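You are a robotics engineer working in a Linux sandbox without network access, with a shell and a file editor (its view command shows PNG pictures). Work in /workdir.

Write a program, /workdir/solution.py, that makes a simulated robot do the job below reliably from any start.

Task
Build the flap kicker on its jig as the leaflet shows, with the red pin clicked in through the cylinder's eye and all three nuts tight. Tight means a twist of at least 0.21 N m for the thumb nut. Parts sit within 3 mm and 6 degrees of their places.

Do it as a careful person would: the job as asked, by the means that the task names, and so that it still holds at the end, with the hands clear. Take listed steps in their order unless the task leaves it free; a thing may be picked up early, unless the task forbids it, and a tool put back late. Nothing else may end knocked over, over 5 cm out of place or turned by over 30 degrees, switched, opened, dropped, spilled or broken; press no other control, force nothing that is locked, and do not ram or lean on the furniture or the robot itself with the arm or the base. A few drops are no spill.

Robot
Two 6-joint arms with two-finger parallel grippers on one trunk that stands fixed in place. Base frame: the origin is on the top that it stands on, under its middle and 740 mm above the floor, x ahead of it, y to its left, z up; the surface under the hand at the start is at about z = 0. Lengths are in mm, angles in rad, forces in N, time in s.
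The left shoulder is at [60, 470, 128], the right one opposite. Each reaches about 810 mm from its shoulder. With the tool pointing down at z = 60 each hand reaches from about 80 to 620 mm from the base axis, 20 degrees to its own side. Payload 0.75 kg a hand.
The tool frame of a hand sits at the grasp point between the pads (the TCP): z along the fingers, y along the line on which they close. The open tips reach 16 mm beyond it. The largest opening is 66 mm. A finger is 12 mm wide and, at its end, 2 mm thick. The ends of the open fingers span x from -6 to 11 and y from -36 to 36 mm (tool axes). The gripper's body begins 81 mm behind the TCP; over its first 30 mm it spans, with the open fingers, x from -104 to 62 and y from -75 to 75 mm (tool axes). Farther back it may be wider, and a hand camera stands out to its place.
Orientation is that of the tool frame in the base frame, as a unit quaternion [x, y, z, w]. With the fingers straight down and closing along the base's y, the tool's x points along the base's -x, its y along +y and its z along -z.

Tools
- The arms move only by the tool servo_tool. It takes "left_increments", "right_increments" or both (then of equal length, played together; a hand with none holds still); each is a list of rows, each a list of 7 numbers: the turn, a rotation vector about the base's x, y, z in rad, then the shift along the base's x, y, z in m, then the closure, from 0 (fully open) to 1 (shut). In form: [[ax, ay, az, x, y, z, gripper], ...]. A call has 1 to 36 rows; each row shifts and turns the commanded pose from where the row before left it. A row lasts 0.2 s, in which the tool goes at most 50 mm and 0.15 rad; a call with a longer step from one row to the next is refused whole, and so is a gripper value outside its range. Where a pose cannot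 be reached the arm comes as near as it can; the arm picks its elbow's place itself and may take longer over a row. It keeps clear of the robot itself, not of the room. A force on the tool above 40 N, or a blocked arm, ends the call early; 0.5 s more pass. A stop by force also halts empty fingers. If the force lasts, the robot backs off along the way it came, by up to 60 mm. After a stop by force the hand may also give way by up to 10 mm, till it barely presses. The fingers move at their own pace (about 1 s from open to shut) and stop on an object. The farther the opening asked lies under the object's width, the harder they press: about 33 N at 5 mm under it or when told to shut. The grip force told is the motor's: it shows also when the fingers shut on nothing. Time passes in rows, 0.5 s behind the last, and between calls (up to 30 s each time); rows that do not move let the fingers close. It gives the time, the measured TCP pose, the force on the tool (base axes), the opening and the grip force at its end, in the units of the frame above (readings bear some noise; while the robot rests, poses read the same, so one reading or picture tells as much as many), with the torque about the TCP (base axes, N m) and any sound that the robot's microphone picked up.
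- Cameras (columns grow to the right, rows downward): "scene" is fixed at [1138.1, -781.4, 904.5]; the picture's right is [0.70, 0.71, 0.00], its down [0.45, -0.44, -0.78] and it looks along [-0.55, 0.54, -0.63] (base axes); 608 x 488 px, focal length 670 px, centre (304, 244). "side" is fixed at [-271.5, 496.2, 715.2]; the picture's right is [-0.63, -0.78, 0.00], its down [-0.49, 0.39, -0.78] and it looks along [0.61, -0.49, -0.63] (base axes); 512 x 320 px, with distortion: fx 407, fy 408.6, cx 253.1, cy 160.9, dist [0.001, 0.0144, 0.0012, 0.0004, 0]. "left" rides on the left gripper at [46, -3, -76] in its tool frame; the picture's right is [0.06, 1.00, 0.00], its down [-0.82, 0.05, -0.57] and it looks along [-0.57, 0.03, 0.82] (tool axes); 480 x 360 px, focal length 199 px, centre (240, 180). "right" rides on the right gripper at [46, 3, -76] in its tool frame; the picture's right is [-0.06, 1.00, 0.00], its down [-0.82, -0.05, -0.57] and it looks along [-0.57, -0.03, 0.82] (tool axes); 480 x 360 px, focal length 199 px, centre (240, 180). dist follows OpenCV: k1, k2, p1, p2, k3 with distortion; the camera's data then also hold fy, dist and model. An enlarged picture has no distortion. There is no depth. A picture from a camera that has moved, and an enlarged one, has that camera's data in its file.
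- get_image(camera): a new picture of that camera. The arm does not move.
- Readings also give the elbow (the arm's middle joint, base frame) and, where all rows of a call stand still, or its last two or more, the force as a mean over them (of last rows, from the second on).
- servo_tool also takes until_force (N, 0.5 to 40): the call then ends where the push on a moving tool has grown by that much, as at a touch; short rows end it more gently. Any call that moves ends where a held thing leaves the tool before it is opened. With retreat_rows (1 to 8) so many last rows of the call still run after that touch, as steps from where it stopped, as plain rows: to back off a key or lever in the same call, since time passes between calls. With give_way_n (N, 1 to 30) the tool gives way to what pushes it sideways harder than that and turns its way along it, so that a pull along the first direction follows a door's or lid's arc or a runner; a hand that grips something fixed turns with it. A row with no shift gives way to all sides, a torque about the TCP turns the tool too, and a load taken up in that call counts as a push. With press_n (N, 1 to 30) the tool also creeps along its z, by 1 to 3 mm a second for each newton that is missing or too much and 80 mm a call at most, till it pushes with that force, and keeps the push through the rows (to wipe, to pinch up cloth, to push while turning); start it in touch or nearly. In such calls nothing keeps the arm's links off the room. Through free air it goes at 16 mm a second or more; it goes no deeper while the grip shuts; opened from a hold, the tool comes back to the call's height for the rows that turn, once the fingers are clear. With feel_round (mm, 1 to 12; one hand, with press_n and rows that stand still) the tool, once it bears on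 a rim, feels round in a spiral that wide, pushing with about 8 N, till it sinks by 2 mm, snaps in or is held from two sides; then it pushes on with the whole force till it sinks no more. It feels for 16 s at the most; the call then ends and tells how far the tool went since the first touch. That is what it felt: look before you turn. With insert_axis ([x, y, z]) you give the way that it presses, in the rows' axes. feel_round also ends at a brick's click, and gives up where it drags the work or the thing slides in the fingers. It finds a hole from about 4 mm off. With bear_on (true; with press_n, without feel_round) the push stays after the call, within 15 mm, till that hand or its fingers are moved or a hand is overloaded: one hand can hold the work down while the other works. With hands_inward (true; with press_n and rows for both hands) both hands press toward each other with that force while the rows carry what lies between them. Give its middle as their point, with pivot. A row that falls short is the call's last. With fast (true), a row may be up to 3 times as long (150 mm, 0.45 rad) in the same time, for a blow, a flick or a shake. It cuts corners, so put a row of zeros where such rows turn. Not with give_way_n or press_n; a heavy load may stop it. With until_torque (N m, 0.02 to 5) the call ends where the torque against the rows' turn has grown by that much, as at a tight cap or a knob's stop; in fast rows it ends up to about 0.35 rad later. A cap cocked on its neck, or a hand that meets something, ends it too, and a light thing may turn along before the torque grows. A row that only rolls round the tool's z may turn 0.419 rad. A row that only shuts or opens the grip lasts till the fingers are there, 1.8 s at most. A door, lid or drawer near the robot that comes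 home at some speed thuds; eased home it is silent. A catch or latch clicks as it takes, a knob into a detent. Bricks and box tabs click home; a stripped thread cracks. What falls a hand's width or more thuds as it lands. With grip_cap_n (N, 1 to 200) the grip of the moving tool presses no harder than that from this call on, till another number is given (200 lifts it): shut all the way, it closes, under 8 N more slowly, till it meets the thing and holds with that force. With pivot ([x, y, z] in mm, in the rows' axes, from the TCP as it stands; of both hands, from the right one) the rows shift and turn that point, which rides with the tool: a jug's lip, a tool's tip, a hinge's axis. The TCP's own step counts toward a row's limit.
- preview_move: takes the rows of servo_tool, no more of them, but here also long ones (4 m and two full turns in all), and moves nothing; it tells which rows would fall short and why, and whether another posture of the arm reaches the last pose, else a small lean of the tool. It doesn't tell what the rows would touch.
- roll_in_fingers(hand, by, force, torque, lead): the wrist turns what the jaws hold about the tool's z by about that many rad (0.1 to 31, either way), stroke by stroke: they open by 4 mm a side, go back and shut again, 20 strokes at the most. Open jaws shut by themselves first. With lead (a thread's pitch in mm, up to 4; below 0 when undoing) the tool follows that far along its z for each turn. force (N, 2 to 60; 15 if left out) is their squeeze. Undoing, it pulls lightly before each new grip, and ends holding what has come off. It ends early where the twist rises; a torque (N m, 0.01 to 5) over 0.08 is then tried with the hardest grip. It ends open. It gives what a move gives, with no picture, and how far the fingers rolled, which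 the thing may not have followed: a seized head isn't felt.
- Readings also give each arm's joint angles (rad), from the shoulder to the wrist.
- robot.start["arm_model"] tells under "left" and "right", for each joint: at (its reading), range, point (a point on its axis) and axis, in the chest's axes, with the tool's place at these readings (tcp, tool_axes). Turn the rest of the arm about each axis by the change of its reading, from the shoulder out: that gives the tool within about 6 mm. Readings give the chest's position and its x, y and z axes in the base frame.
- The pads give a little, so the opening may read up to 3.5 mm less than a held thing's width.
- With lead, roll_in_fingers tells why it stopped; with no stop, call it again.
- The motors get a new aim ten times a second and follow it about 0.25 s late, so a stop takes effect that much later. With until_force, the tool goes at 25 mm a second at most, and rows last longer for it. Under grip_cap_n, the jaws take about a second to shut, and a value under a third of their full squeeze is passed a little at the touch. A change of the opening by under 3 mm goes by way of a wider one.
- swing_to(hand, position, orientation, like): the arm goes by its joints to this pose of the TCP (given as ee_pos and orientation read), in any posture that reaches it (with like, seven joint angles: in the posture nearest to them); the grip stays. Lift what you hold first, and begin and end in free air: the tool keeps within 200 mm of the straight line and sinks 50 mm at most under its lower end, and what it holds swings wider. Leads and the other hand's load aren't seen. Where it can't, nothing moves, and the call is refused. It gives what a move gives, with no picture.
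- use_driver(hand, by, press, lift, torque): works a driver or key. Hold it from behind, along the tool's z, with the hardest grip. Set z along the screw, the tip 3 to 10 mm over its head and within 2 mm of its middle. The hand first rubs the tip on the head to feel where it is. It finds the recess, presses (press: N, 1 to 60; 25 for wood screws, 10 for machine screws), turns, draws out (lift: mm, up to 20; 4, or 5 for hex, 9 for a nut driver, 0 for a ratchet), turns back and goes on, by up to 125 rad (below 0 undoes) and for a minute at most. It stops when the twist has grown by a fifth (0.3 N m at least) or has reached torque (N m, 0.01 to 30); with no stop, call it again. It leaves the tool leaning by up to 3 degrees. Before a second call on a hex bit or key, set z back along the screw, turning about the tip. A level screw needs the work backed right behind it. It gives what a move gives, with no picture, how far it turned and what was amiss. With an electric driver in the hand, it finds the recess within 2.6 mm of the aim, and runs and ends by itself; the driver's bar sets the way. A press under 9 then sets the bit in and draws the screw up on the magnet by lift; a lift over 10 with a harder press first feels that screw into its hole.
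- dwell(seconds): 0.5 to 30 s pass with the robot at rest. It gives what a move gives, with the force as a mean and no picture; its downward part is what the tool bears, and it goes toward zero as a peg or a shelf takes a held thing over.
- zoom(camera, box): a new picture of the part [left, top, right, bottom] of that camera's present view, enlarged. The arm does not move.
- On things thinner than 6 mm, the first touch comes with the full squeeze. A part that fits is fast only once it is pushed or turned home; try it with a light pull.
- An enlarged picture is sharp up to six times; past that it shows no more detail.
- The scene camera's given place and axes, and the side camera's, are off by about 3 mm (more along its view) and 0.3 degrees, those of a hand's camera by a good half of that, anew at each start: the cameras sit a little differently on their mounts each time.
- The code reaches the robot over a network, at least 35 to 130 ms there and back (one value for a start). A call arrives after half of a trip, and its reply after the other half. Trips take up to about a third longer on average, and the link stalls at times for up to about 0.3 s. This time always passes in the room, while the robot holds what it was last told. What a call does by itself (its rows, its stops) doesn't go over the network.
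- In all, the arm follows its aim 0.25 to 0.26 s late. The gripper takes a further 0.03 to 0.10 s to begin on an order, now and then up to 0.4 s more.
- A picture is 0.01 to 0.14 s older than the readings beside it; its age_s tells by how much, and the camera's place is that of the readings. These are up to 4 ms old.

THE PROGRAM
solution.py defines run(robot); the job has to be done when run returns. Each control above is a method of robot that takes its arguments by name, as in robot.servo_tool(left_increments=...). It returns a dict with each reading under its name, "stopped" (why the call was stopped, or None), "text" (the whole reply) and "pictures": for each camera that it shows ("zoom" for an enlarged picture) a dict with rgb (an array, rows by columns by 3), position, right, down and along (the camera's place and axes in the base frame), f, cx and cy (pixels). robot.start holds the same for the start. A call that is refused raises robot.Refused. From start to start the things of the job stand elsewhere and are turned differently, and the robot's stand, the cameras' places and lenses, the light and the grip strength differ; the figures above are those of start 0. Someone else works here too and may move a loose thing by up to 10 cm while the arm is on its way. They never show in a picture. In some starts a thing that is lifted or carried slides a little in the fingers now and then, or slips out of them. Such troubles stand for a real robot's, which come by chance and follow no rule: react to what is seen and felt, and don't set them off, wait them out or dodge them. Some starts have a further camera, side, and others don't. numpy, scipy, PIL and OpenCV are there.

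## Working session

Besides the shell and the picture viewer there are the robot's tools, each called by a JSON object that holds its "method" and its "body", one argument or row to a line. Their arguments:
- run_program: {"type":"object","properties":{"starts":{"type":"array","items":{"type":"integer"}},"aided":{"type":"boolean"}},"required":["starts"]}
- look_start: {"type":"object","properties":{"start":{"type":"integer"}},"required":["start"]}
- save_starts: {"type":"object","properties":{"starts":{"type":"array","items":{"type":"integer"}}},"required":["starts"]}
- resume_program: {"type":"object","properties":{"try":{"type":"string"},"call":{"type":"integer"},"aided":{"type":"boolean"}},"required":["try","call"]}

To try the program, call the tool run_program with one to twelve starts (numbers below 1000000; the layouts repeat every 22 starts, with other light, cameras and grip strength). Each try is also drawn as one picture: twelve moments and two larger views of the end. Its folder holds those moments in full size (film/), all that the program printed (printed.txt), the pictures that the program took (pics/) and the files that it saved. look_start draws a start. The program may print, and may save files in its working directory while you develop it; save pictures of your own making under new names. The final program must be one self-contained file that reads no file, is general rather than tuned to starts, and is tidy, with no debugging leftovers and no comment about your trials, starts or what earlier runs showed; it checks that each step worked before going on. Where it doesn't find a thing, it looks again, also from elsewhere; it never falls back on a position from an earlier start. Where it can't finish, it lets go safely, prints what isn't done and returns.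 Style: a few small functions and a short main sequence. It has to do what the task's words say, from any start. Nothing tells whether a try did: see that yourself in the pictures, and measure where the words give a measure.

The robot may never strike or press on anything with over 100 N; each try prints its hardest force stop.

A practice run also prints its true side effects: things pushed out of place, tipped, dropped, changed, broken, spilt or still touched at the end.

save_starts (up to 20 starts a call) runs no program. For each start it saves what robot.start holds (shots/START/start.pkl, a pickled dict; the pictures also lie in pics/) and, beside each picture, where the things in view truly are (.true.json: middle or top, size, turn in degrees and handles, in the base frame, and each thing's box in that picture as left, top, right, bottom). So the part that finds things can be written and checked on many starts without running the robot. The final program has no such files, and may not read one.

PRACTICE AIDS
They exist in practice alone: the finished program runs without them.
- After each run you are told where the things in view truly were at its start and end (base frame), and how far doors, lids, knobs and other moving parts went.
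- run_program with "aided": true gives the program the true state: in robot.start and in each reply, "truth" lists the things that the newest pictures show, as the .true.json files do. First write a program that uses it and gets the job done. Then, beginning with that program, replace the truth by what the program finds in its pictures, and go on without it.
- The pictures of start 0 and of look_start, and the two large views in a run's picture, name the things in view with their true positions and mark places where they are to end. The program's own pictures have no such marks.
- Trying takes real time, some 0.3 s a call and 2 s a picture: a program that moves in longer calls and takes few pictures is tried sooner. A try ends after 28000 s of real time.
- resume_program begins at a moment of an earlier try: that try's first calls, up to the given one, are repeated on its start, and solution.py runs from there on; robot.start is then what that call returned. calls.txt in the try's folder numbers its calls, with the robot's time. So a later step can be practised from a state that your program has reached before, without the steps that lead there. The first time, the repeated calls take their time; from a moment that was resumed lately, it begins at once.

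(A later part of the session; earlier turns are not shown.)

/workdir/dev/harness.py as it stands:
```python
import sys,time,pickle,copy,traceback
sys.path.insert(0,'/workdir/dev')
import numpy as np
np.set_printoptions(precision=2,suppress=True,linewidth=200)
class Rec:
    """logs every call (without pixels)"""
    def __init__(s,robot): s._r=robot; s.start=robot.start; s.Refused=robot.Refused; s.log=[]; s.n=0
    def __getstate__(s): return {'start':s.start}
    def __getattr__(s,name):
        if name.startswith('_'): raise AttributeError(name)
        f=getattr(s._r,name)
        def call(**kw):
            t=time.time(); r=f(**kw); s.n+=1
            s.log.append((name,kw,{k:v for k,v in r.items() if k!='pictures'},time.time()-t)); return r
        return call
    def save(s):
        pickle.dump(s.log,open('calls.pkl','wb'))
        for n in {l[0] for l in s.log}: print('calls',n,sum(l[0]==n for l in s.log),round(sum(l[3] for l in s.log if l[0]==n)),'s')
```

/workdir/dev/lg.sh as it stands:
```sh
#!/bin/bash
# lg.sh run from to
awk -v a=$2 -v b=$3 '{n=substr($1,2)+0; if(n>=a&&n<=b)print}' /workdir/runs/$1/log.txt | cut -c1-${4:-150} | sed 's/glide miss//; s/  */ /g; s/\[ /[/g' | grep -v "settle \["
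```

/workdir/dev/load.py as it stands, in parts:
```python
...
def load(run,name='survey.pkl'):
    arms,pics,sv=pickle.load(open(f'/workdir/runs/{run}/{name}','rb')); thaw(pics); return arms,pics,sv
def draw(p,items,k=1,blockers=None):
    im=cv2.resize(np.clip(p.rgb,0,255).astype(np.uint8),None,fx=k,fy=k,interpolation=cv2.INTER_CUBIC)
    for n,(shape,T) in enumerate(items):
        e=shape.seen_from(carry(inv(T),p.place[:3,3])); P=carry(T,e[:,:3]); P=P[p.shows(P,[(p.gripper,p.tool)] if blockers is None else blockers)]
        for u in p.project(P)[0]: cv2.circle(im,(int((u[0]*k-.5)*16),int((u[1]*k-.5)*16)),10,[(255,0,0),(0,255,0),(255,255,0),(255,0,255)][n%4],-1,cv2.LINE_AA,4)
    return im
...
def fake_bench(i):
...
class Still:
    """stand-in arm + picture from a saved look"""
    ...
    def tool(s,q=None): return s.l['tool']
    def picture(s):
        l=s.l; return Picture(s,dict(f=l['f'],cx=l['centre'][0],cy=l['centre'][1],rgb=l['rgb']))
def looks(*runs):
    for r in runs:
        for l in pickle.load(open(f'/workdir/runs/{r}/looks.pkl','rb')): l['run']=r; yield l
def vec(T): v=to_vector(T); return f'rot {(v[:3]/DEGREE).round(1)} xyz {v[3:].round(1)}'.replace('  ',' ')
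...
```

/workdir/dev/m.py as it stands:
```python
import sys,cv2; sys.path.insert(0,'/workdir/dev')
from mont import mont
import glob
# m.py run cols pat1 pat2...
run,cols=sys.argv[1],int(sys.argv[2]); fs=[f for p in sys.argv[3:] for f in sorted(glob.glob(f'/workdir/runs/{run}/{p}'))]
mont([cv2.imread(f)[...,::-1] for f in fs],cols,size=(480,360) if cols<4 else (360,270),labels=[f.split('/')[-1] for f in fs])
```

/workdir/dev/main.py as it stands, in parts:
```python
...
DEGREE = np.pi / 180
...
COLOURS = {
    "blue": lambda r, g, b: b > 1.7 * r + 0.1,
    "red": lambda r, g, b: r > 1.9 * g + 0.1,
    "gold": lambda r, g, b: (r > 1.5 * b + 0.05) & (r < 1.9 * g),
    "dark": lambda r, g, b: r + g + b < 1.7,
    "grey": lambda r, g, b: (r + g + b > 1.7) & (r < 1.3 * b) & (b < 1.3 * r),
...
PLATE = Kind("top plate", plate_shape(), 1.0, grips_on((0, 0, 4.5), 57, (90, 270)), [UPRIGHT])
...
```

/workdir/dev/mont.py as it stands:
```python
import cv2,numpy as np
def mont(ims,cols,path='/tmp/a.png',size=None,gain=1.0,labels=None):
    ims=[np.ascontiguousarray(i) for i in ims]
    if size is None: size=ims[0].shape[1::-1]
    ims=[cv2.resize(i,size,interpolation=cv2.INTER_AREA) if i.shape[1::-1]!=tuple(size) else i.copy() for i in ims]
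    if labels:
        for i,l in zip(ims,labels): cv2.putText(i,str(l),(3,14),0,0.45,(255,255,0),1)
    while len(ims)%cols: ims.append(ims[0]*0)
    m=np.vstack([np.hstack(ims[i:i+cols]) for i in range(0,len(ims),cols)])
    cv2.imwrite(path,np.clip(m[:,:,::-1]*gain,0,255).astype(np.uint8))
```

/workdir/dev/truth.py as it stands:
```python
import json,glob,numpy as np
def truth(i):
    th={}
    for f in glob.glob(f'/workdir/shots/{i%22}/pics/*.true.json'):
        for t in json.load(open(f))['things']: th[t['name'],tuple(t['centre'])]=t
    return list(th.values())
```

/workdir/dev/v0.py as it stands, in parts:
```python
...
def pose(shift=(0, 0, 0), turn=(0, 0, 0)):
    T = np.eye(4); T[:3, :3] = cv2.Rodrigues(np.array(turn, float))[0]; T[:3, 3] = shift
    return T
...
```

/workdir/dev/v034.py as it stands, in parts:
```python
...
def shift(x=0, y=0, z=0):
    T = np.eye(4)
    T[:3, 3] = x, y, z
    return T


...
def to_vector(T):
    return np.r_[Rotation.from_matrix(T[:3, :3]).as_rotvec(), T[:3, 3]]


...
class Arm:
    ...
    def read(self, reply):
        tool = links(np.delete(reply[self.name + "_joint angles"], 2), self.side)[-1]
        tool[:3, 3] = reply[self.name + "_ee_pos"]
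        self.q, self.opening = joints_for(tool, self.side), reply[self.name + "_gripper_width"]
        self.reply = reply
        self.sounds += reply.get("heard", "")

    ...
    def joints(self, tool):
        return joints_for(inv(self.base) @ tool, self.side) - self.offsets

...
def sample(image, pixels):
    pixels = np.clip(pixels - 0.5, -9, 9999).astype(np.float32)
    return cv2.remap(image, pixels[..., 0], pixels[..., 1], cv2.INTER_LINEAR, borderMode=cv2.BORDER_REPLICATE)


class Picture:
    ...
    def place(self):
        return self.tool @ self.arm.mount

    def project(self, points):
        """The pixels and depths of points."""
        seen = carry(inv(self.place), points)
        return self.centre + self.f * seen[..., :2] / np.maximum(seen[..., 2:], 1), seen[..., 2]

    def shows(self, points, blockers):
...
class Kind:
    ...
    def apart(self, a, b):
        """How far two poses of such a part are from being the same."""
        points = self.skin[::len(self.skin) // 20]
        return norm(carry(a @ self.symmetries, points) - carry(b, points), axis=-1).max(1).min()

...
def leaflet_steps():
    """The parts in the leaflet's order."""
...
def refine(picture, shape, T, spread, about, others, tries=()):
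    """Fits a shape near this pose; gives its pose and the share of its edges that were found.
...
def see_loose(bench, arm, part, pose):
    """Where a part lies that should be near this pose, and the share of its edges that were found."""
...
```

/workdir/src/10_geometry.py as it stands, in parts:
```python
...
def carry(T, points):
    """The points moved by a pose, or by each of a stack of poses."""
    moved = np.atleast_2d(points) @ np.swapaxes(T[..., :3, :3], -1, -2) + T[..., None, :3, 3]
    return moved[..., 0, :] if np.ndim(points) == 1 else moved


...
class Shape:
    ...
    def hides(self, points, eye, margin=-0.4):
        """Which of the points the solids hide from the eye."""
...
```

View /tmp/a.png

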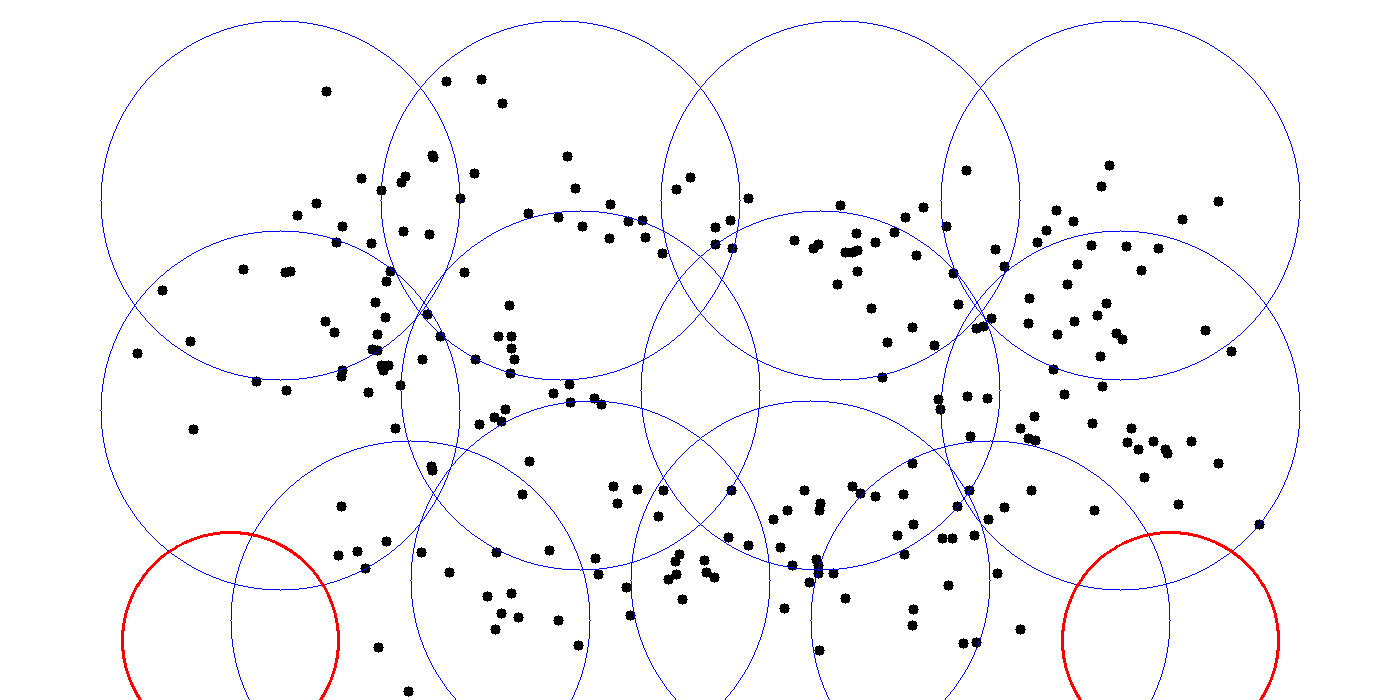

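```bash
cd /workdir; cat > dev/t_pl2.py <<'E'
exec(open('/workdir/dev/load.py').read())
def tilt(T): return np.arccos(np.clip(-T[2,2],-1,1))*57.3
print([(int(np.sign(g.tool[1,0])),round(np.arcsin(g.tool[1,2])*57.3),g.opening) for g in PLATE.grips if g.tool[2,2]<0])
b=fake_bench(20); p=b.parts[6]; arm=b.arms[0]
for g in PLATE.grips:
    if g.tool[2,2]<0 and g.tool[1,2]>0.2 and g.cost==0:
        T=p.pose@g.tool; print(round(tilt(T)),arm.joints(shift(z=40)@T),arm.joints(T@shift(z=-55)))
import re,glob,collections
st=collections.defaultdict(list)
for f in sorted(glob.glob('runs/03[2-5]*/log.txt')+glob.glob('runs/028*/log.txt')):
    k=None; best=0;n0=None
    for l in open(f):
        if 'CHECKPOINT' in l: k=int(l.split()[-1])
        m=re.match(r'\[(\d+) .*<genexpr> found ([\d.]+)',l)
        if m: best=max(best if m[1]==n0 else 0,float(m[2])); n0=m[1]
        if 'SEATED' in l: st[leaflet_steps()[k].kind.name,'True' in l].append(best)
for k,v in sorted(st.items()): print(k,len(v),np.sort(v)[[0,1,2,len(v)//2,-2,-1]] if len(v)>3 else v)
E
OMP_NUM_THREADS=1 python dev/t_pl2.py
```

```text
[(-1, 40, 66), (-1, 35, 66), (-1, 30, 66), (-1, 25, 66), (-1, 20, 66), (-1, 15, 66), (-1, 10, 66), (-1, 5, 66), (-1, 0, 66), (-1, -5, 66), (-1, -10, 66), (-1, -15, 66), (-1, -20, 66), (-1, -25, 66), (1, -25, 66), (1, -20, 66), (1, -15, 66), (1, -10, 66), (1, -5, 66), (1, 0, 66), (1, 5, 66), (1, 10, 66), (1, 15, 66), (1, 20, 66), (1, 25, 66), (1, 30, 66), (-1, 35, 65), (-1, 30, 65), (-1, 25, 65), (-1, 20, 65), (-1, 15, 65), (-1, 10, 65), (-1, 5, 65), (-1, 0, 65), (-1, -5, 65), (-1, -10, 65), (-1, -15, 65), (1, -15, 65), (1, -10, 65), (1, -5, 65), (1, 0, 65), (1, 5, 65), (1, 10, 65), (1, 15, 65), (1, 20, 65), (1, 25, 65), (1, 30, 65)]
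40 [ 0.96  1.12  0.4   0.68  1.83 -1.8 ] [ 0.9   1.12  0.4   0.67  1.86 -1.84]
35 [ 0.98  1.1   0.4   0.6   1.81 -1.79] [ 0.93  1.1   0.4   0.59  1.84 -1.82]
30 [ 1.    1.08  0.4   0.51  1.79 -1.78] [ 0.96  1.07  0.4   0.51  1.82 -1.81]
25 [ 1.03  1.07  0.4   0.43  1.78 -1.76] [ 0.99  1.06  0.4   0.43  1.8  -1.79]
20 [ 1.06  1.06  0.4   0.35  1.76 -1.75] [ 1.03  1.04  0.4   0.34  1.79 -1.77]
15 [ 1.09  1.05  0.4   0.26  1.75 -1.74] [ 1.06  1.03  0.4   0.26  1.77 -1.75]
15 [1.08 1.05 0.4  0.26 1.75 1.4 ] [1.05 1.03 0.4  0.26 1.77 1.38]
20 [1.05 1.06 0.4  0.34 1.76 1.38] [1.02 1.04 0.4  0.34 1.79 1.36]
25 [1.02 1.07 0.4  0.43 1.78 1.37] [0.99 1.06 0.4  0.43 1.8  1.34]
30 [1.   1.09 0.4  0.51 1.79 1.36] [0.95 1.08 0.4  0.51 1.82 1.32]
('bush', True) 32 [0.97 0.97 0.98 0.99 1.   1.  ]
('cylinder', True) 31 [0.55 0.55 0.63 0.74 0.83 0.84]
('flap finger', False) 1 [0.04]
('flap finger', True) 31 [0.47 0.87 0.9  0.94 0.97 0.97]
('nut', False) 8 [0.11 0.12 0.13 0.16 0.18 0.22]
('nut', True) 126 [0.71 0.72 0.72 0.91 0.98 0.99]
('pin', True) 52 [0.76 0.8  0.8  0.91 0.97 0.98]
('roller', True) 31 [0.84 0.85 0.85 0.9  0.95 0.97]
('sleeve', True) 63 [0.78 0.8  0.82 0.9  0.97 0.97]
('top plate', False) 20 [0.21 0.21 0.21 0.23 0.26 0.27]
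('top plate', True) 30 [0.94 0.94 0.95 0.97 1.   1.  ]
```

```bash
cd /workdir; cat dev/lab.py; cat > dev/t_col.py <<'E'
exec(open('/workdir/dev/load.py').read())
import glob,re,collections
parts=leaflet_steps(); rows=[]
for d in sorted(glob.glob('runs/033*')+glob.glob('runs/035*')+glob.glob('runs/027*')):
    r=d.split('/')[1]
    try: LL=list(looks(r))
    except Exception as e: print(r,e); continue
    log=open(d+'/log.txt').read()
    # successful picks: see_loose directly followed by a good grip
    good=[]
    for m in re.finditer(r'\[(\d+) t\d+\] see_loose[^\n]*\n(?:[^\n]*(?:see_loose|reply)[^\n]*\n)*(?:[^\n]*(?:approach|reply)[^\n]*\n){3,8}[^\n]*grip 0 -> ([\d.]+)[^\n]*\n((?:[^\n]*reply[^\n]*\n)*[^\n]*)',log):
        if 'did not close' not in m[3]: good.append(int(m[1]))
    picks=[l for l in LL if l['who']=='see_loose' and any(abs(l['n']-g)<=0 for g in good)]
    find=None
    for l in LL:
        if l['who']=='find': find=l
        if l['who']!='see_loose' or l['part'] is None or find is None or l['n']-find['n']>25 or l['out'][1]<0.55: continue
        kind=parts[l['part']].kind; T=l['out'][0]
        nxt=[p for p in picks if p['n']>=l['n'] and p['part']==l['part']]
        if not nxt: continue
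        dist=norm(carry(T,kind.middle)-carry(nxt[0]['out'][0],kind.middle))
        if 6<dist<30: continue
        out=[]
        for src in (find,l):
            p=Still(src).picture(); eye=carry(inv(T),p.place[:3,3]); sp=kind.shape.spots; to=(eye-sp)/norm(eye-sp,axis=1,keepdims=True)
            sh=~kind.shape.hides(sp+1.5*to,eye,0.5)&p.shows(carry(T,sp),[(p.gripper,p.tool)])
            white=np.percentile(Still(find).picture().rgb[::4,::4],65,axis=(0,1))
            if not sh.any(): out.append(np.nan); continue
            c=sample(p.rgb,p.project(carry(T,sp[sh]))[0][None])[0]/white
            out.append(np.mean([COLOURS[n](*x) for n,x in zip(np.array(kind.shape.colours)[sh],c)]))
        rows.append((kind.name,dist<=6,abs(T[2,2])>0.8,l['out'][1],*out,r,l['n']))
pickle.dump(rows,open('/tmp/rows.pkl','wb'))
g=collections.defaultdict(list)
for r in rows: g[r[:3]].append(r[3:6])
for k,v in sorted(g.items()):
    v=np.array(v); print(k,len(v),'found',np.nanpercentile(v[:,0],[0,50,100]),'wide',np.nanpercentile(v[:,1],[0,10,50,90,100]),'close',np.nanpercentile(v[:,2],[0,10,50,90,100]))
E
OMP_NUM_THREADS=1 python dev/t_col.py 2>&1 | sed 's/np.True_/T/g; s/np.False_/F/g'; sed -n 134,157p src/10_geometry.py
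```

```text
import sys; sys.path.insert(0,'/workdir/dev')
from spy import *
NAMES={'top plate':'cheek plate','cylinder':'air cylinder','bush':'pivot bush','flap finger':'flap finger','pin':'lock pin','roller':'nose roller','nut':'thumb nut','sleeve':'spacer sleeve'}
def run(robot):
    robot=install(robot)
    rng=np.random.default_rng(int(abs(robot.start['left_ee_pos'][0])*1000+abs(robot.start['right_ee_pos'][1])*77))
    lift=main.lift_clear; dropped=set()
    def drop(arm,part):
        lift(arm,part)
        if sys._getframe(1).f_code.co_name!='pick' or id(part) in dropped: return
        dropped.add(id(part)); bench=sys._getframe(1).f_locals['bench']; room=bench.room(); T=arm.tool(); c=shift(*carry(T,PAD))
        big=part.kind is PLATE
        for k in range(200):
            a=rng.uniform(0,2*np.pi); ang=rng.uniform(*((3,12) if big else (30,75) if k<150 else (5,30)))*DEGREE
            if part.kind is CYLINDER:
                ax=(arm.took.pose[:3,0])*rng.choice([-1,1])+rng.normal(0,.15,3)
            else: ax=np.array([np.cos(a),np.sin(a),0])
            T2=c@to_pose([*(ang*ax),0,0,0])@inv(c)@T
            if rate(arm,T2[None],room,hand_points(66))[0]<1000 and abs(arm.joints(T2)-arm.q).max()<1.6: break
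        else: return
        arm.glide(T2,8); L('DROP',part.kind.name,round(ang/DEGREE)); arm.grip(66); arm.glide(arm.tool()@shift(z=-30),10); arm.grip(0)
    main.lift_clear=drop
    def fake(bench,part): part.fastened=True
    main.tighten_nut=fake
    def a_search(r,bench,part):
        arm=next(a for a in bench.arms if not a.parked); tr=robot.get_image(camera=arm.name)['truth']; base=bench.arms[0].base
        L('TRUE',[(carry(base,np.array(t['centre'],float)).round(),t['yaw'],t.get('tilt')) for t in tr if t['name']==NAMES[part.kind.name]],'seen',carry(part.pose,part.kind.middle).round(),round(np.arccos(np.clip(part.pose[2,2],-1,1))/DEGREE))
    wrap(main,'search',a_search)
    main.print=lambda *a: L('PRINT',*a) if 'again' in str(a) else print(*a)
    try: main.run(robot)
    except Exception: print(traceback.format_exc()[-500:])
    finish()
numpy/lib/_nanfunctions_impl.py:1406: RuntimeWarning: All-NaN slice encountered
  return _nanquantile_unchecked(
027_start1 [Errno 2] No such file or directory: '/workdir/runs/027_start1/looks.pkl'
027_start13 [Errno 2] No such file or directory: '/workdir/runs/027_start13/looks.pkl'
027_start14 [Errno 2] No such file or directory: '/workdir/runs/027_start14/looks.pkl'
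027_start17 [Errno 2] No such file or directory: '/workdir/runs/027_start17/looks.pkl'
027_start18 [Errno 2] No such file or directory: '/workdir/runs/027_start18/looks.pkl'
027_start19 [Errno 2] No such file or directory: '/workdir/runs/027_start19/looks.pkl'
033_start45 [Errno 2] No such file or directory: '/workdir/runs/033_start45/looks.pkl'
033_start47 [Errno 2] No such file or directory: '/workdir/runs/033_start47/looks.pkl'
033_start52 [Errno 2] No such file or directory: '/workdir/runs/033_start52/looks.pkl'
033_start54 [Errno 2] No such file or directory: '/workdir/runs/033_start54/looks.pkl'
033_start56 [Errno 2] No such file or directory: '/workdir/runs/033_start56/looks.pkl'
033_start60 [Errno 2] No such file or directory: '/workdir/runs/033_start60/looks.pkl'
('cylinder', T, T) 8 found [0.55 0.74 0.79] wide [0.89 0.97 1.   1.   1.  ] close [0.92 0.92 1.   1.   1.  ]
('sleeve', F, F) 109 found [0.55 0.6  0.9 ] wide [0.   0.16 0.93 1.   1.  ] close [0.   0.14 0.93 1.   1.  ]
('sleeve', F, T) 8 found [0.55 0.57 0.7 ] wide [0.   0.   0.48 1.   1.  ] close [0.   0.   0.46 0.93 0.96]
('sleeve', T, F) 37 found [0.59 0.73 0.87] wide [0.   0.   0.14 0.29 0.29] close [0.   0.   0.14 0.29 0.29]
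('sleeve', T, T) 9 found [0.72 0.87 0.93] wide [0.83 0.97 1.   1.   1.  ] close [0.83 0.93 1.   1.   1.  ]
('top plate', T, T) 1 found [1. 1. 1.] wide [nan nan nan nan nan] close [1. 1. 1. 1. 1.]
    def contains(self, points, margin):
        return np.any([(points @ planes[:, :3].T + planes[:, 3]).max(1) < margin for planes in self.planes], 0)

    def hides(self, points, eye, margin=-0.4):
        """Which of the points the solids hide from the eye."""
        hidden = np.zeros(len(points), bool)
        for planes in self.planes:
            gap = points @ planes[:, :3].T + planes[:, 3] - margin
            slope = (eye - points) @ planes[:, :3].T + 1e-9
            enters = np.where(slope < 0, -gap / slope, 0).max(1)
            hidden |= enters < np.where(slope > 0, -gap / slope, 1).min(1)
        return hidden

    def seen_from(self, eye):
        """The edges and outlines that show from the eye."""
        edges = [self.edges]
        for radius, z0, z1, frame in self.barrels:
            x, y, _ = carry(inv(frame), eye)
            spread = np.arccos(radius / max(radius, np.hypot(x, y)))
            for side in turn(Z, np.arctan2(y, x) + np.array([spread, -spread])):
                edges.append(segment(*carry(frame @ side, [(radius, 0, z0), (radius, 0, z1)]), self.pitch))
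        edges = np.vstack(edges)
        return edges[~self.hides(edges[:, :3], eye)]
```

```bash
cd /workdir; df -h /workdir | tail -1; du -sh runs; python dev/m.py 035_start42 3 'v0231*' 'v0239*' 'v0248*' 'v0262*' 'v0271*' 'v0272*' 'v0286*' 'v0288*'; python - <<'E'
import pickle
C=pickle.load(open('/workdir/runs/035_start42/calls.pkl','rb'))
for k in range(234,281):
    n,kw,r,t=C[k]
    pl=[x for x in r.get('truth',[]) if x['name']=='cheek plate']
    print(k+1,n[:4],r.get('left_gripper_width'),r.get('left_grasp_force'),{a:b for a,b in pl[0].items() if a in('centre','yaw','tilt','size')} if pl and n=='zoom' else '')
E
```

```text
/dev/vda        252G  6.5G   75G   8% /
5.0G	runs
235 serv 58.5 26.8 
236 serv 58.5 26.9 
237 serv 58.5 26.8 
238 serv 58.5 27.2 
239 zoom None None {'centre': [281.0, -148.0, 103.0], 'size': [300.0, 110.0, 8.0], 'yaw': -89.0, 'tilt': 1}
240 zoom None None {'centre': [281.0, -148.0, 102.0], 'size': [300.0, 110.0, 8.0], 'yaw': -89.0, 'tilt': 1}
241 serv 58.5 26.5 
242 serv 58.5 26.6 
243 serv 58.5 26.8 
244 serv 58.9 26.7 
245 serv 58.9 26.8 
246 serv 58.9 27.4 
247 serv 58.5 26.7 
248 zoom None None {'centre': [279.0, -149.0, 95.0], 'size': [300.0, 110.0, 8.0], 'yaw': -88.0, 'tilt': 3}
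249 zoom None None {'centre': [279.0, -149.0, 95.0], 'size': [300.0, 110.0, 8.0], 'yaw': -88.0, 'tilt': 3}
250 serv 58.5 27.0 
251 serv 58.5 26.9 
252 serv 58.5 27.3 
253 serv 58.5 26.2 
254 serv 58.5 27.1 
255 serv 58.5 26.7 
256 serv 58.5 26.6 
257 serv 58.4 27.3 
258 serv 58.4 27.1 
259 serv 58.4 27.0 
260 serv 58.4 26.7 
261 serv 58.4 27.3 
262 zoom None None {'centre': [280.0, -150.0, 88.0], 'size': [300.0, 110.0, 8.0], 'yaw': -89.0, 'tilt': 3}
263 zoom None None {'centre': [280.0, -150.0, 88.0], 'size': [300.0, 110.0, 8.0], 'yaw': -89.0, 'tilt': 3}
264 serv 58.4 26.9 
265 serv 58.4 27.2 
266 serv 58.4 27.4 
267 serv 58.4 27.2 
268 serv 58.4 26.8 
269 serv 58.4 26.9 
270 serv 58.4 26.6 
271 zoom None None {'centre': [280.0, -150.0, 96.0], 'size': [300.0, 110.0, 8.0], 'yaw': -90.0, 'tilt': 2}
272 zoom None None {'centre': [280.0, -150.0, 96.0], 'size': [300.0, 110.0, 8.0], 'yaw': -90.0, 'tilt': 2}
273 serv 58.4 27.3 
274 serv 58.4 27.1 
275 serv 58.4 26.7 
276 serv 58.4 26.7 
277 serv 58.4 27.0 
278 serv 26.3 0.2 
279 serv 0.0 19.7 
280 serv 65.4 0.0 
281 serv 65.4 0.1 
```

View /tmp/a.png

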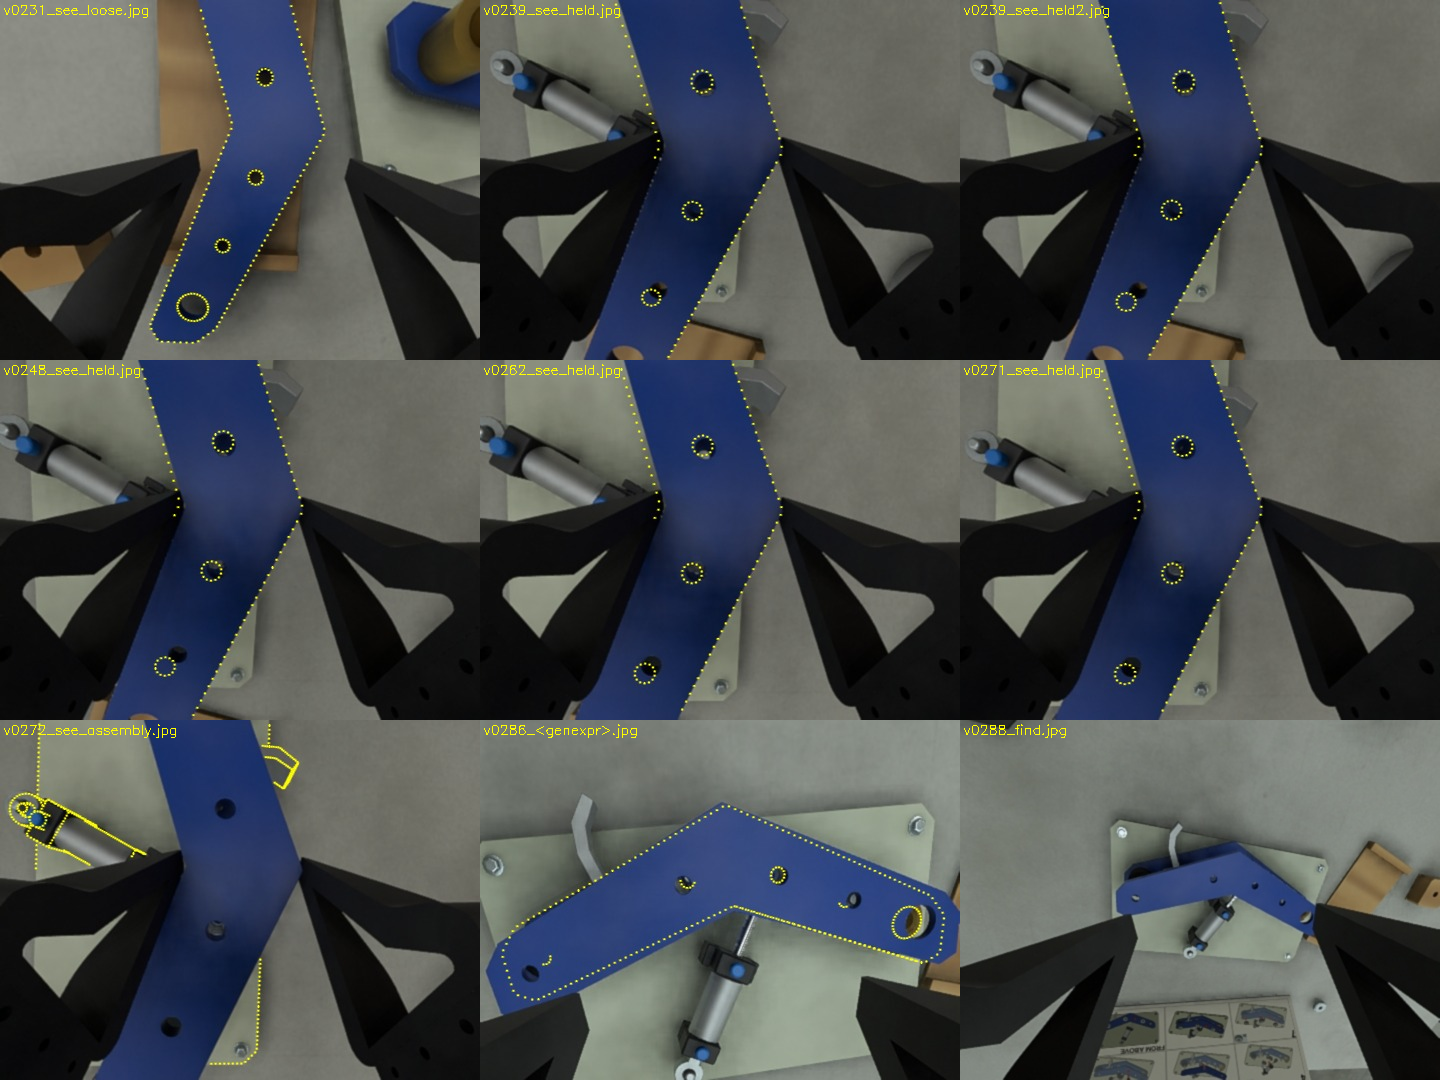

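```bash
cd /workdir; ls runs/*/looks.pkl | tr '\n' ' '; cat > dev/t_held.py <<'E'
exec(open('/workdir/dev/load.py').read())
import glob
ims=[]
for f in sorted(glob.glob('runs/*/looks.pkl')):
    r=f.split('/')[1]
    if int(r[:3])<28: continue
    last=None
    for l in looks(r):
        if l['who']!='see_held' or l['part']!=6 or l['n']==last: continue
        last=l['n']; p=Still(l).picture(); T=l['T']; about=l['about']
        best=max((refine(p,PLATE.shape,T@shift(dx),(0.015,0.07,0.015,2,2,3),about,[],(1,3,5)) for dx in (0,-1.5)),key=lambda x:x[1])
        h=inv(best[0])@about; h0=inv(l['out'][0])@about
        print(r,l['n'],l['arm'][0],'op',l['opening'],'old %.2f new %.2f'%(l['out'][1],best[1]),'pad in plate old',h0[:3,3].round(1),'new',h[:3,3].round(1),'tilt %.0f'%(np.arccos(-h[2,2])*57.3),vec(inv(about)@best[0]@inv(l['out'][0])@about)[:22])
        if r=='035_start42': ims.append(draw(p,[(PLATE.shape,best[0])]))
mont(ims,2,size=(480,360))
E
OMP_NUM_THREADS=1 python dev/t_held.py
```

```text
runs/015_start0/looks.pkl runs/015_start2/looks.pkl runs/015_start3/looks.pkl runs/016_start3/looks.pkl runs/017_start3/looks.pkl runs/018_start3/looks.pkl runs/020_start0/looks.pkl runs/020_start2/looks.pkl runs/020_start3/looks.pkl runs/021_start2/looks.pkl runs/022_start2/looks.pkl runs/023_start11/looks.pkl runs/023_start4/looks.pkl runs/023_start6/looks.pkl runs/023_start7/looks.pkl runs/023_start9/looks.pkl runs/028_start34/looks.pkl runs/028_start35/looks.pkl runs/028_start39/looks.pkl runs/028_start41/looks.pkl runs/029_start36/looks.pkl runs/030_start34/looks.pkl runs/031_start34/looks.pkl runs/032_start24/looks.pkl runs/032_start25/looks.pkl runs/032_start27/looks.pkl runs/032_start30/looks.pkl runs/032_start31/looks.pkl runs/035_start20/looks.pkl runs/035_start42/looks.pkl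 runs/035_start62/looks.pkl runs/035_start64/looks.pkl runs/035_start84/looks.pkl runs/035_start86/looks.pkl 028_start34 210 l op 57.9 old 0.72 new 0.92 pad in plate old [0.3 0.3 5.4] new [ 1.  -0.2  4.7] tilt 1 rot [-0.9 0.6 -0.3] xy
028_start35 200 l op 57.8 old 0.94 new 0.95 pad in plate old [ 0.6 -0.9  3.3] new [ 0.9 -0.2  3.6] tilt 5 rot [-0.6 0.2 -0.2] xy
028_start39 202 l op 57.7 old 0.57 new 0.88 pad in plate old [0.1 0.4 5.9] new [ 1.2 -0.3  4.2] tilt 5 rot [-0.5 0.8 -0.3] xy
028_start41 231 l op 57.8 old 0.62 new 0.92 pad in plate old [0.2 1.1 5.2] new [1.4 0.4 3.5] tilt 0 rot [-0.7 0.9 -0.4] xy
032_start24 200 l op 57.6 old 0.85 new 0.91 pad in plate old [ 0.4 -0.4  4.8] new [0.8 0.3 5.5] tilt 5 rot [-0.4 -0. -0.2] xy
032_start25 208 l op 57.8 old 0.63 new 0.94 pad in plate old [0.2 1.3 7.1] new [1.4 0.3 5.1] tilt 1 rot [-0.7 0.9 -0.4] xy
032_start27 210 l op 58.1 old 0.59 new 0.92 pad in plate old [0.3 0.1 6.2] new [ 1.4 -0.5  5.1] tilt 10 rot [-0.8 0.7 -0.3] xy
032_start30 198 l op 57.8 old 0.61 new 0.90 pad in plate old [ 0.3 -0.3  5.5] new [ 1.4 -1.6  4. ] tilt 5 rot [-1.  0.8 -0.2] xy
032_start31 200 l op 57.9 old 0.68 new 0.94 pad in plate old [ 0.3 -2.4  3.1] new [ 1.1 -0.8  4.6] tilt 5 rot [-0.4 1.4 0.3] xyz
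035_start20 1982 l op 58.0 old 0.81 new 0.95 pad in plate old [0.2 1.8 5.3] new [1.1 1.5 7.9] tilt 24 rot [ 0.4 3.2 -0.7] xy
035_start20 1999 l op 58.0 old 0.88 new 0.96 pad in plate old [0.3 1.9 6.1] new [1.1 1.6 8.7] tilt 26 rot [ 0.2 3. -0.7] xyz
035_start42 239 l op 58.5 old 0.65 new 0.98 pad in plate old [ 0.2 -0.   1.3] new [ 1.6 -0.1  5.4] tilt 25 rot [ 0.2 1.4 -0.3] xy
035_start42 248 l op 58.5 old 0.78 new 0.99 pad in plate old [0.3 0.1 0.9] new [ 1.6 -0.1  5.1] tilt 27 rot [ 0.5 4.6 -1. ] xy
035_start42 262 l op 58.4 old 0.70 new 0.98 pad in plate old [ 0.3 -1.   1.6] new [ 1.7 -0.3  5.7] tilt 34 rot [-0.  0.2 -0.1] xy
035_start42 271 l op 58.4 old 0.70 new 0.99 pad in plate old [ 0.3 -1.1  1.9] new [ 1.7 -0.3  6. ] tilt 35 rot [ 0. -0.1 0. ] xyz
035_start62 213 r op 58.3 old 0.81 new 0.95 pad in plate old [ 0.4 -0.2  2.6] new [ 0.9 -0.3  3.2] tilt 20 rot [ 0. -0.2 0.3] xyz
035_start64 1047 l op 58.4 old 0.82 new 0.96 pad in plate old [0.2 0.  1.6] new [ 1.1 -0.5  4. ] tilt 25 rot [ 0.3 3.8 -0.7] xy
035_start84 291 r op 58.6 old 0.75 new 0.99 pad in plate old [ 0.3  0.4 -0.4] new [ 1.  -0.3  1.6] tilt 20 rot [-0.3 -1.  0.4] xy
035_start86 448 l op 58.0 old 0.78 new 0.99 pad in plate old [ 0.4 -0.3  0.7] new [ 1.3 -0.3  3.3] tilt 25 rot [-0.3 -1.6 0.4] xy
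```

View /tmp/a.png

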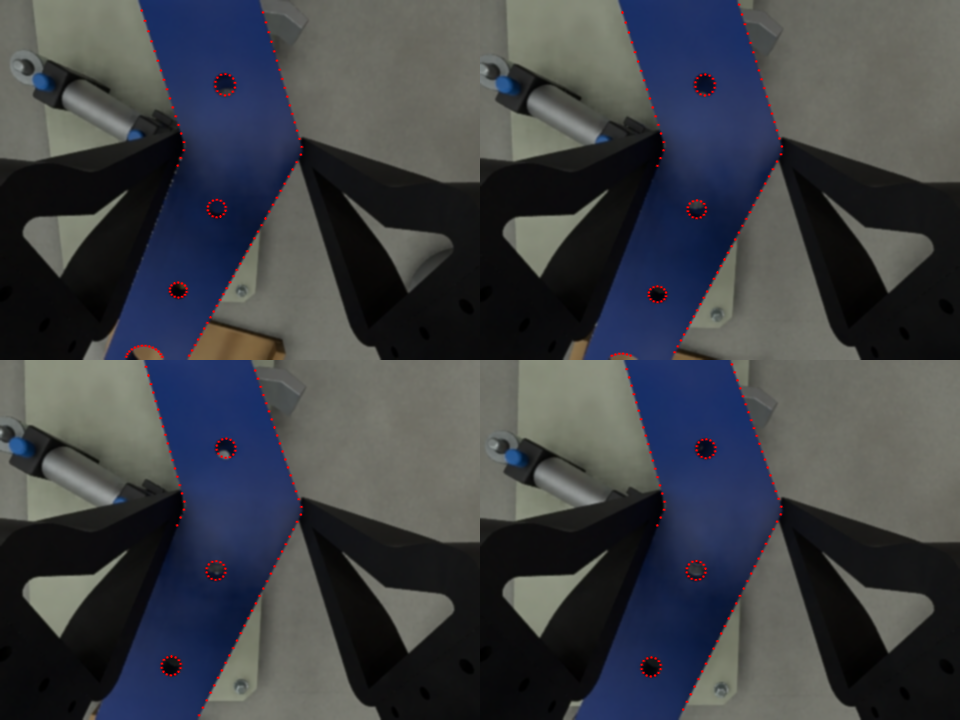

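```bash
cd /workdir; cat > dev/t_held2.py <<'E'
exec(open('/workdir/dev/load.py').read())
import glob,collections
parts=leaflet_steps(); g=collections.defaultdict(list)
for f in sorted(glob.glob('runs/*/looks.pkl')):
    r=f.split('/')[1]
    if int(r[:3])<28: continue
    last=None
    for l in looks(r):
        if l['who']!='see_held' or l['part']==6 or l['n']==last: continue
        last=l['n']; p=Still(l).picture(); T=l['T']; about=l['about']; kind=parts[l['part']].kind
        best=refine(p,kind.shape,T,(0.03,0.07,0.03,2,1.2,2),about,[],(1,3,4,5))
        c=shift(*carry(l['out'][0],kind.middle))@ (about@shift(*-carry(inv(about),about[:3,3]))); c[:3,3]=carry(l['out'][0],kind.middle)
        v=to_vector(inv(about)@best[0]@inv(l['out'][0])@about); v[:3]/=DEGREE
        g[kind.name].append([l['out'][1],best[1],*v,kind.apart(best[0],l['out'][0])])
for k,v in g.items():
    v=np.array(v); print(k,len(v),'old',np.percentile(v[:,0],[0,10,50]),'new',np.percentile(v[:,1],[0,10,50]),'rms',np.sqrt((v[:,2:8]**2).mean(0)),'apart',np.percentile(v[:,8],[50,90,100]))
E
OMP_NUM_THREADS=1 python dev/t_held2.py; for r in runs/028* runs/032* runs/035*; do grep -c "WIGGLE" $r/log.txt; done | tr '\n' ' '; python - <<'E'
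import glob,re,collections
N='bush sleeve sleeve roller finger cyl plate pin nut nut nut'.split(); W=collections.defaultdict(list); A=collections.defaultdict(list)
for f in sorted(glob.glob('/workdir/runs/028*/log.txt')+glob.glob('/workdir/runs/03[25]*/log.txt')):
    t=open(f).read().split('CHECKPOINT ')[1:]
    for s in t:
        k=int(s.split()[0])
        if 'lower' in s: W[N[k]].append(s.count('WIGGLE')); A[N[k]].append(s.count('insert glide'))
for k in W: print(k,'wiggles',sorted(collections.Counter(W[k]).items()),'retries',sorted(collections.Counter(A[k]).items()))
E
```

```text
4 2 13 4 5 2 2 9 4 0 2 3 2 2 8 10 2 4 8 2 9 9 2 4 8 1 bush wiggles [(0, 26)] retries [(0, 26)]
sleeve wiggles [(0, 48), (1, 1), (2, 1), (3, 1)] retries [(0, 51)]
roller wiggles [(0, 14), (1, 9), (2, 2)] retries [(0, 25)]
finger wiggles [(0, 23), (1, 1), (3, 1)] retries [(0, 24), (1, 1)]
cyl wiggles [(0, 5), (1, 10), (2, 4), (3, 4), (5, 1), (7, 1)] retries [(0, 18), (1, 4), (2, 1), (3, 1), (5, 1)]
plate wiggles [(0, 11), (1, 5), (2, 3), (3, 1), (4, 3), (5, 1), (6, 1)] retries [(0, 20), (1, 3), (2, 1), (3, 1)]
pin wiggles [(0, 13), (1, 5), (2, 1)] retries [(0, 18), (2, 1)]
nut wiggles [(0, 45), (1, 7), (2, 1), (3, 1)] retries [(0, 49), (1, 5)]Traceback (most recent call last):
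  File "/workdir/dev/t_held2.py", line 10, in <module>
    last=l['n']; p=Still(l).picture(); T=l['T']; about=l['about']; kind=parts[l['part']].kind
                                                                        ~~~~~^^^^^^^^^^^
TypeError: list indices must be integers or slices, not NoneType
```

```bash
cd /workdir; sed -i "s/l\['part'\]==6 or/l['part'] in (6,None) or/" dev/t_held2.py; OMP_NUM_THREADS=1 python dev/t_held2.py;  python - <<'E'
import glob,re,collections
for f in sorted(glob.glob('/workdir/runs/028*/log.txt')+glob.glob('/workdir/runs/03[25]*/log.txt')):
    t=open(f).read().split('CHECKPOINT ')[1:]
    for s in t:
        k=int(s.split()[0])
        if k==5 and s.count('insert glide'): print(f,s.count('insert glide'),re.findall(r'\[(\d+) t',s)[0],re.findall(r'MOVE.*',s))
E
```

```text
bush 15 old [0.89 0.92 0.97] new [0.88 0.89 0.97] rms [0.04 0.02 0.05 0.02 0.02 0.04] apart [0.05 0.09 0.11]
sleeve 30 old [0.8  0.83 0.89] new [0.8  0.83 0.88] rms [0.22 0.56 0.11 0.39 0.12 0.76] apart [0.24 1.79 2.39]
roller 15 old [0.86 0.89 0.91] new [0.89 0.9  0.91] rms [0.24 0.07 0.07 0.03 0.07 0.04] apart [0.14 0.25 0.32]
flap finger 16 old [0.89 0.93 0.95] new [0.85 0.91 0.94] rms [0.29 0.54 0.12 0.1  0.08 0.21] apart [0.18 0.89 2.12]
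cylinder 25 old [0.55 0.56 0.76] new [0.49 0.55 0.74] rms [0.96 2.18 0.25 0.62 0.1  0.74] apart [ 1.06  6.78 10.91]
pin 9 old [0.88 0.89 0.92] new [0.87 0.89 0.91] rms [0.12 0.4  0.19 0.15 0.14 0.35] apart [0.49 0.85 1.38]
nut 30 old [0.61 0.8  0.85] new [0.58 0.8  0.85] rms [0.36 1.54 0.32 0.4  0.15 0.64] apart [0.53 1.8  2.69]
/workdir/runs/028_start41/log.txt 1 187 ['MOVE cylinder right w 26 tilt 8 8 [ -47. -395.    0.] [13. 30. 29.] True']
/workdir/runs/032_start22/log.txt 1 184 ['MOVE cylinder right w 26 tilt 0 0 [ 336. -363.    0.] [13. 30. 29.] True']
/workdir/runs/032_start28/log.txt 1 186 ['MOVE cylinder right w 26 tilt 13 13 [ 294. -392.    0.] [13. 30. 29.] True']
/workdir/runs/032_start29/log.txt 2 180 ['MOVE cylinder right w 26 tilt 0 0 [ 203. -332.    0.] [13. 30. 29.] True']
/workdir/runs/035_start20/log.txt 1 1933 ['MOVE cylinder right w 26 tilt 0 0 [ 170. -353.    0.] [13. 30. 29.] True']
/workdir/runs/035_start42/log.txt 3 172 ['MOVE cylinder right w 26 tilt 0 0 [ 171. -353.    0.] [13. 30. 29.] True']
/workdir/runs/035_start84/log.txt 5 173 ['MOVE cylinder right w 26 tilt 0 0 [  93. -196.    0.] [13. 30. 29.] True', 'MOVE cylinder right w 26 tilt 5 5 [  96. -196.    0.] [13. 30. 29.] True']
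```

```bash
cd /workdir; dev/lg.sh 035_start84 174 262 | grep -v "reply\|approach" | head -64; ls runs/035_start84/v01[789]*held* runs/035_start84/v02[0-3]*held*;  python dev/m.py 035_start84 3 'v017[789]*loose*' 'v018*held*' 'v018*assem*' 'v019*held*' 'v02[0-2]*held*'
```

```text
[175 t275] see_loose found 0.80 rot [-0.03 0.01 -0.26] xyz [0.16 -0.74 0.14]
[179 t281] grip 0 -> 24.5 33.3
[182 t287] see_held found 0.82 rot [-0.12 -1.79 0.27] xyz [0.67 -0.28 0.32]
[183 t287] see_assembly found 0.92 rot [0.05 0. -0.01] xyz [-0.45 0.09 0.57]
[187 t291] lower [1. -1. 1.9] z 66.6 F [-1. -1. 3.]
[188 t292] lower [0.6 -1.5 2.9] z 61.6 F [3. 1. 10.]
[189 t293] lower [0.7 -1.5 8.7] z 61.5 F [0. -4. 17.]
[190 t294] lower [0.7 -1.6 4.7] z 61.7 F [2. -2. -3.]
[191 t298] WIGGLE [0.2 -1.1 5.3]
[192 t300] insert [-3. -0.5 -2.4] z 87.3 F [1. -0. -6.]
[193 t300] see_held found 0.69 rot [-0.32 -6.1 0.28] xyz [0.53 -0.08 0.15]
[194 t300] see_assembly found 0.91 rot [0.05 0.03 0.03] xyz [-0.59 -0.15 0.43]
[198 t305] lower [2.5 0.4 2.9] z 67.1 F [1. -1. 3.]
[199 t306] lower [2.3 0.4 6.7] z 64.9 F [0. -1. 14.]
[200 t307] lower [2.3 0.4 4.5] z 64.9 F [2. 0. 10.]
[201 t311] WIGGLE [-1.9 1.1 2.9]
[202 t312] lower [-2. 0.7 8.1] z 62.4 F [-2. -2. 14.]
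[203 t313] lower [-1.5 0.2 4.6] z 62.5 F [-2. -0. -1.]
[204 t318] WIGGLE [0.3 0.3 5.7]
[205 t320] insert [0.2 -0.8 -0.3] z 88.9 F [1. 0. -6.]
[206 t320] see_held found 0.57 rot [-0.07 0.74 -0.43] xyz [-2.01 0.02 -1.25]
[206 t320] see_held found 0.57 rot [-1.97 5.18 -0.2 ] xyz [3.3 0.15 1.18]
[207 t320] see_assembly found 0.92 rot [0.11 0.01 0. ] xyz [-0.21 0.04 0.13]
[211 t324] lower [0. 0.3 1. ] z 64.0 F [-0. -0. 3.]
[212 t326] lower [0.2 0.8 6.4] z 63.4 F [-0. -1. 14.]
[213 t326] lower [0.3 0.8 4.6] z 63.4 F [-4. -4. 10.]
[214 t331] WIGGLE [-2.5 -0.1 2.6]
[215 t332] lower [-2.4 0. 8.4] z 61.3 F [-3. -2. 16.]
[216 t332] lower [-2.5 -0. 4.7] z 61.5 F [-3. -2. 1.]
[217 t337] WIGGLE [-0. -0.9 5.6]
[218 t339] insert [-0.9 -1.1 -2. ] z 85.9 F [0. 0. -6.]
[219 t339] see_held found 0.56 rot [-0.11 -1.59 -0.35] xyz [-0.26 -0.08 -0.06]
[219 t339] see_held found 0.65 rot [-2.26 -6.82 -0.37] xyz [1.21 -0.17 -1.32]
[220 t339] see_assembly found 0.91 rot [0.05 -0.01 0.02] xyz [-0.42 0.11 0.42]
[224 t343] lower [0.5 -0.2 0.4] z 63.6 F [-0. 1. 3.]
[225 t344] lower [0.5 -0.2 5.7] z 62.9 F [1. 0. 12.]
[226 t345] lower [0.4 -0.1 4.5] z 62.9 F [-1. -3. 10.]
[227 t349] WIGGLE [-3.3 1.6 3.5]
[228 t351] insert [-2. -0.8 -3. ] z 85.2 F [-1. -0. -6.]
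[229 t351] see_held found 0.56 rot [-0.01 -0.78 0.32] xyz [0.25 0.08 -0.28]
[229 t351] see_held found 0.66 rot [-2.1 -7.15 -0.2 ] xyz [1.2 -0.2 -1.62]
[230 t351] see_assembly found 0.91 rot [0.05 -0.03 0.04] xyz [-0.57 0.02 0.3 ]
[234 t355] lower [1. -1. 0.4] z 63.1 F [0. 1. 0.]
[235 t356] lower [0.6 -1.9 4.6] z 61.3 F [1. 0. 10.]
[236 t357] lower [0.6 -1.8 4.5] z 61.3 F [1. -2. 11.]
[237 t362] WIGGLE [-1.7 -1.2 4. ]
[238 t364] insert [-2.2 -1.1 -2.5] z 85.2 F [-0. 0. -7.]
[238 t364] TROUBLE the cylinder does not go in
[241 t370] put_back [-0.5 0.3 0.3] z 49.3 F [1. -0. 1.]
[242 t371] put_back [-1.2 -0.6 -0.6] z 45.4 F [-1. -1. 1.]
[243 t372] put_back [0.3 -0.4 0.1] z 43.1 F [1. -1. 3.]
[244 t372] put_back [1. -1. 1.1] z 41.1 F [1. -1. 2.]
[245 t373] put_back [0.7 0.5 1.5] z 38.4 F [-0. 0. 3.]
[246 t374] put_back [0.8 -0.2 1.2] z 35.2 F [1. -0. 3.]
[247 t375] put_back [0.8 -0.9 1.2] z 32.2 F [1. -0. 3.]
[248 t376] put_back [1. -1.3 1.3] z 29.3 F [0. 0. 5.]
[249 t378] put_back [1.8 -0.6 1.1] z 26.1 F [2. -3. 5.]
[250 t378] put_back [1.9 0.2 2.8] z 24.8 F [-1. -2. 9.]
[251 t381] grip 39 -> 39.8 0.1
[255 t386] guesses [1.17, 0.87, 0.61]
[256 t386] see_loose found 0.73 rot [0.01 0. -1.67] xyz [-2.64 0.29 -0.04]
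[257 t386] see_loose found 0.56 rot [0.01 -0.01 2.13] xyz [0.34 1.79 -0.28]
[257 t386] see_loose found 0.55 rot [-1.06 -0.1 -0.11] xyz [0.5 0.23 -2.84]
[257 t386] FIND (1.19, array([94., -194., -0.]), array([-0., 0., 1.]))
runs/035_start84/v0182_see_held.jpg
runs/035_start84/v0193_see_held.jpg
runs/035_start84/v0206_see_held.jpg
runs/035_start84/v0206_see_held2.jpg
runs/035_start84/v0219_see_held.jpg
runs/035_start84/v0219_see_held2.jpg
runs/035_start84/v0229_see_held.jpg
runs/035_start84/v0229_see_held2.jpg
```

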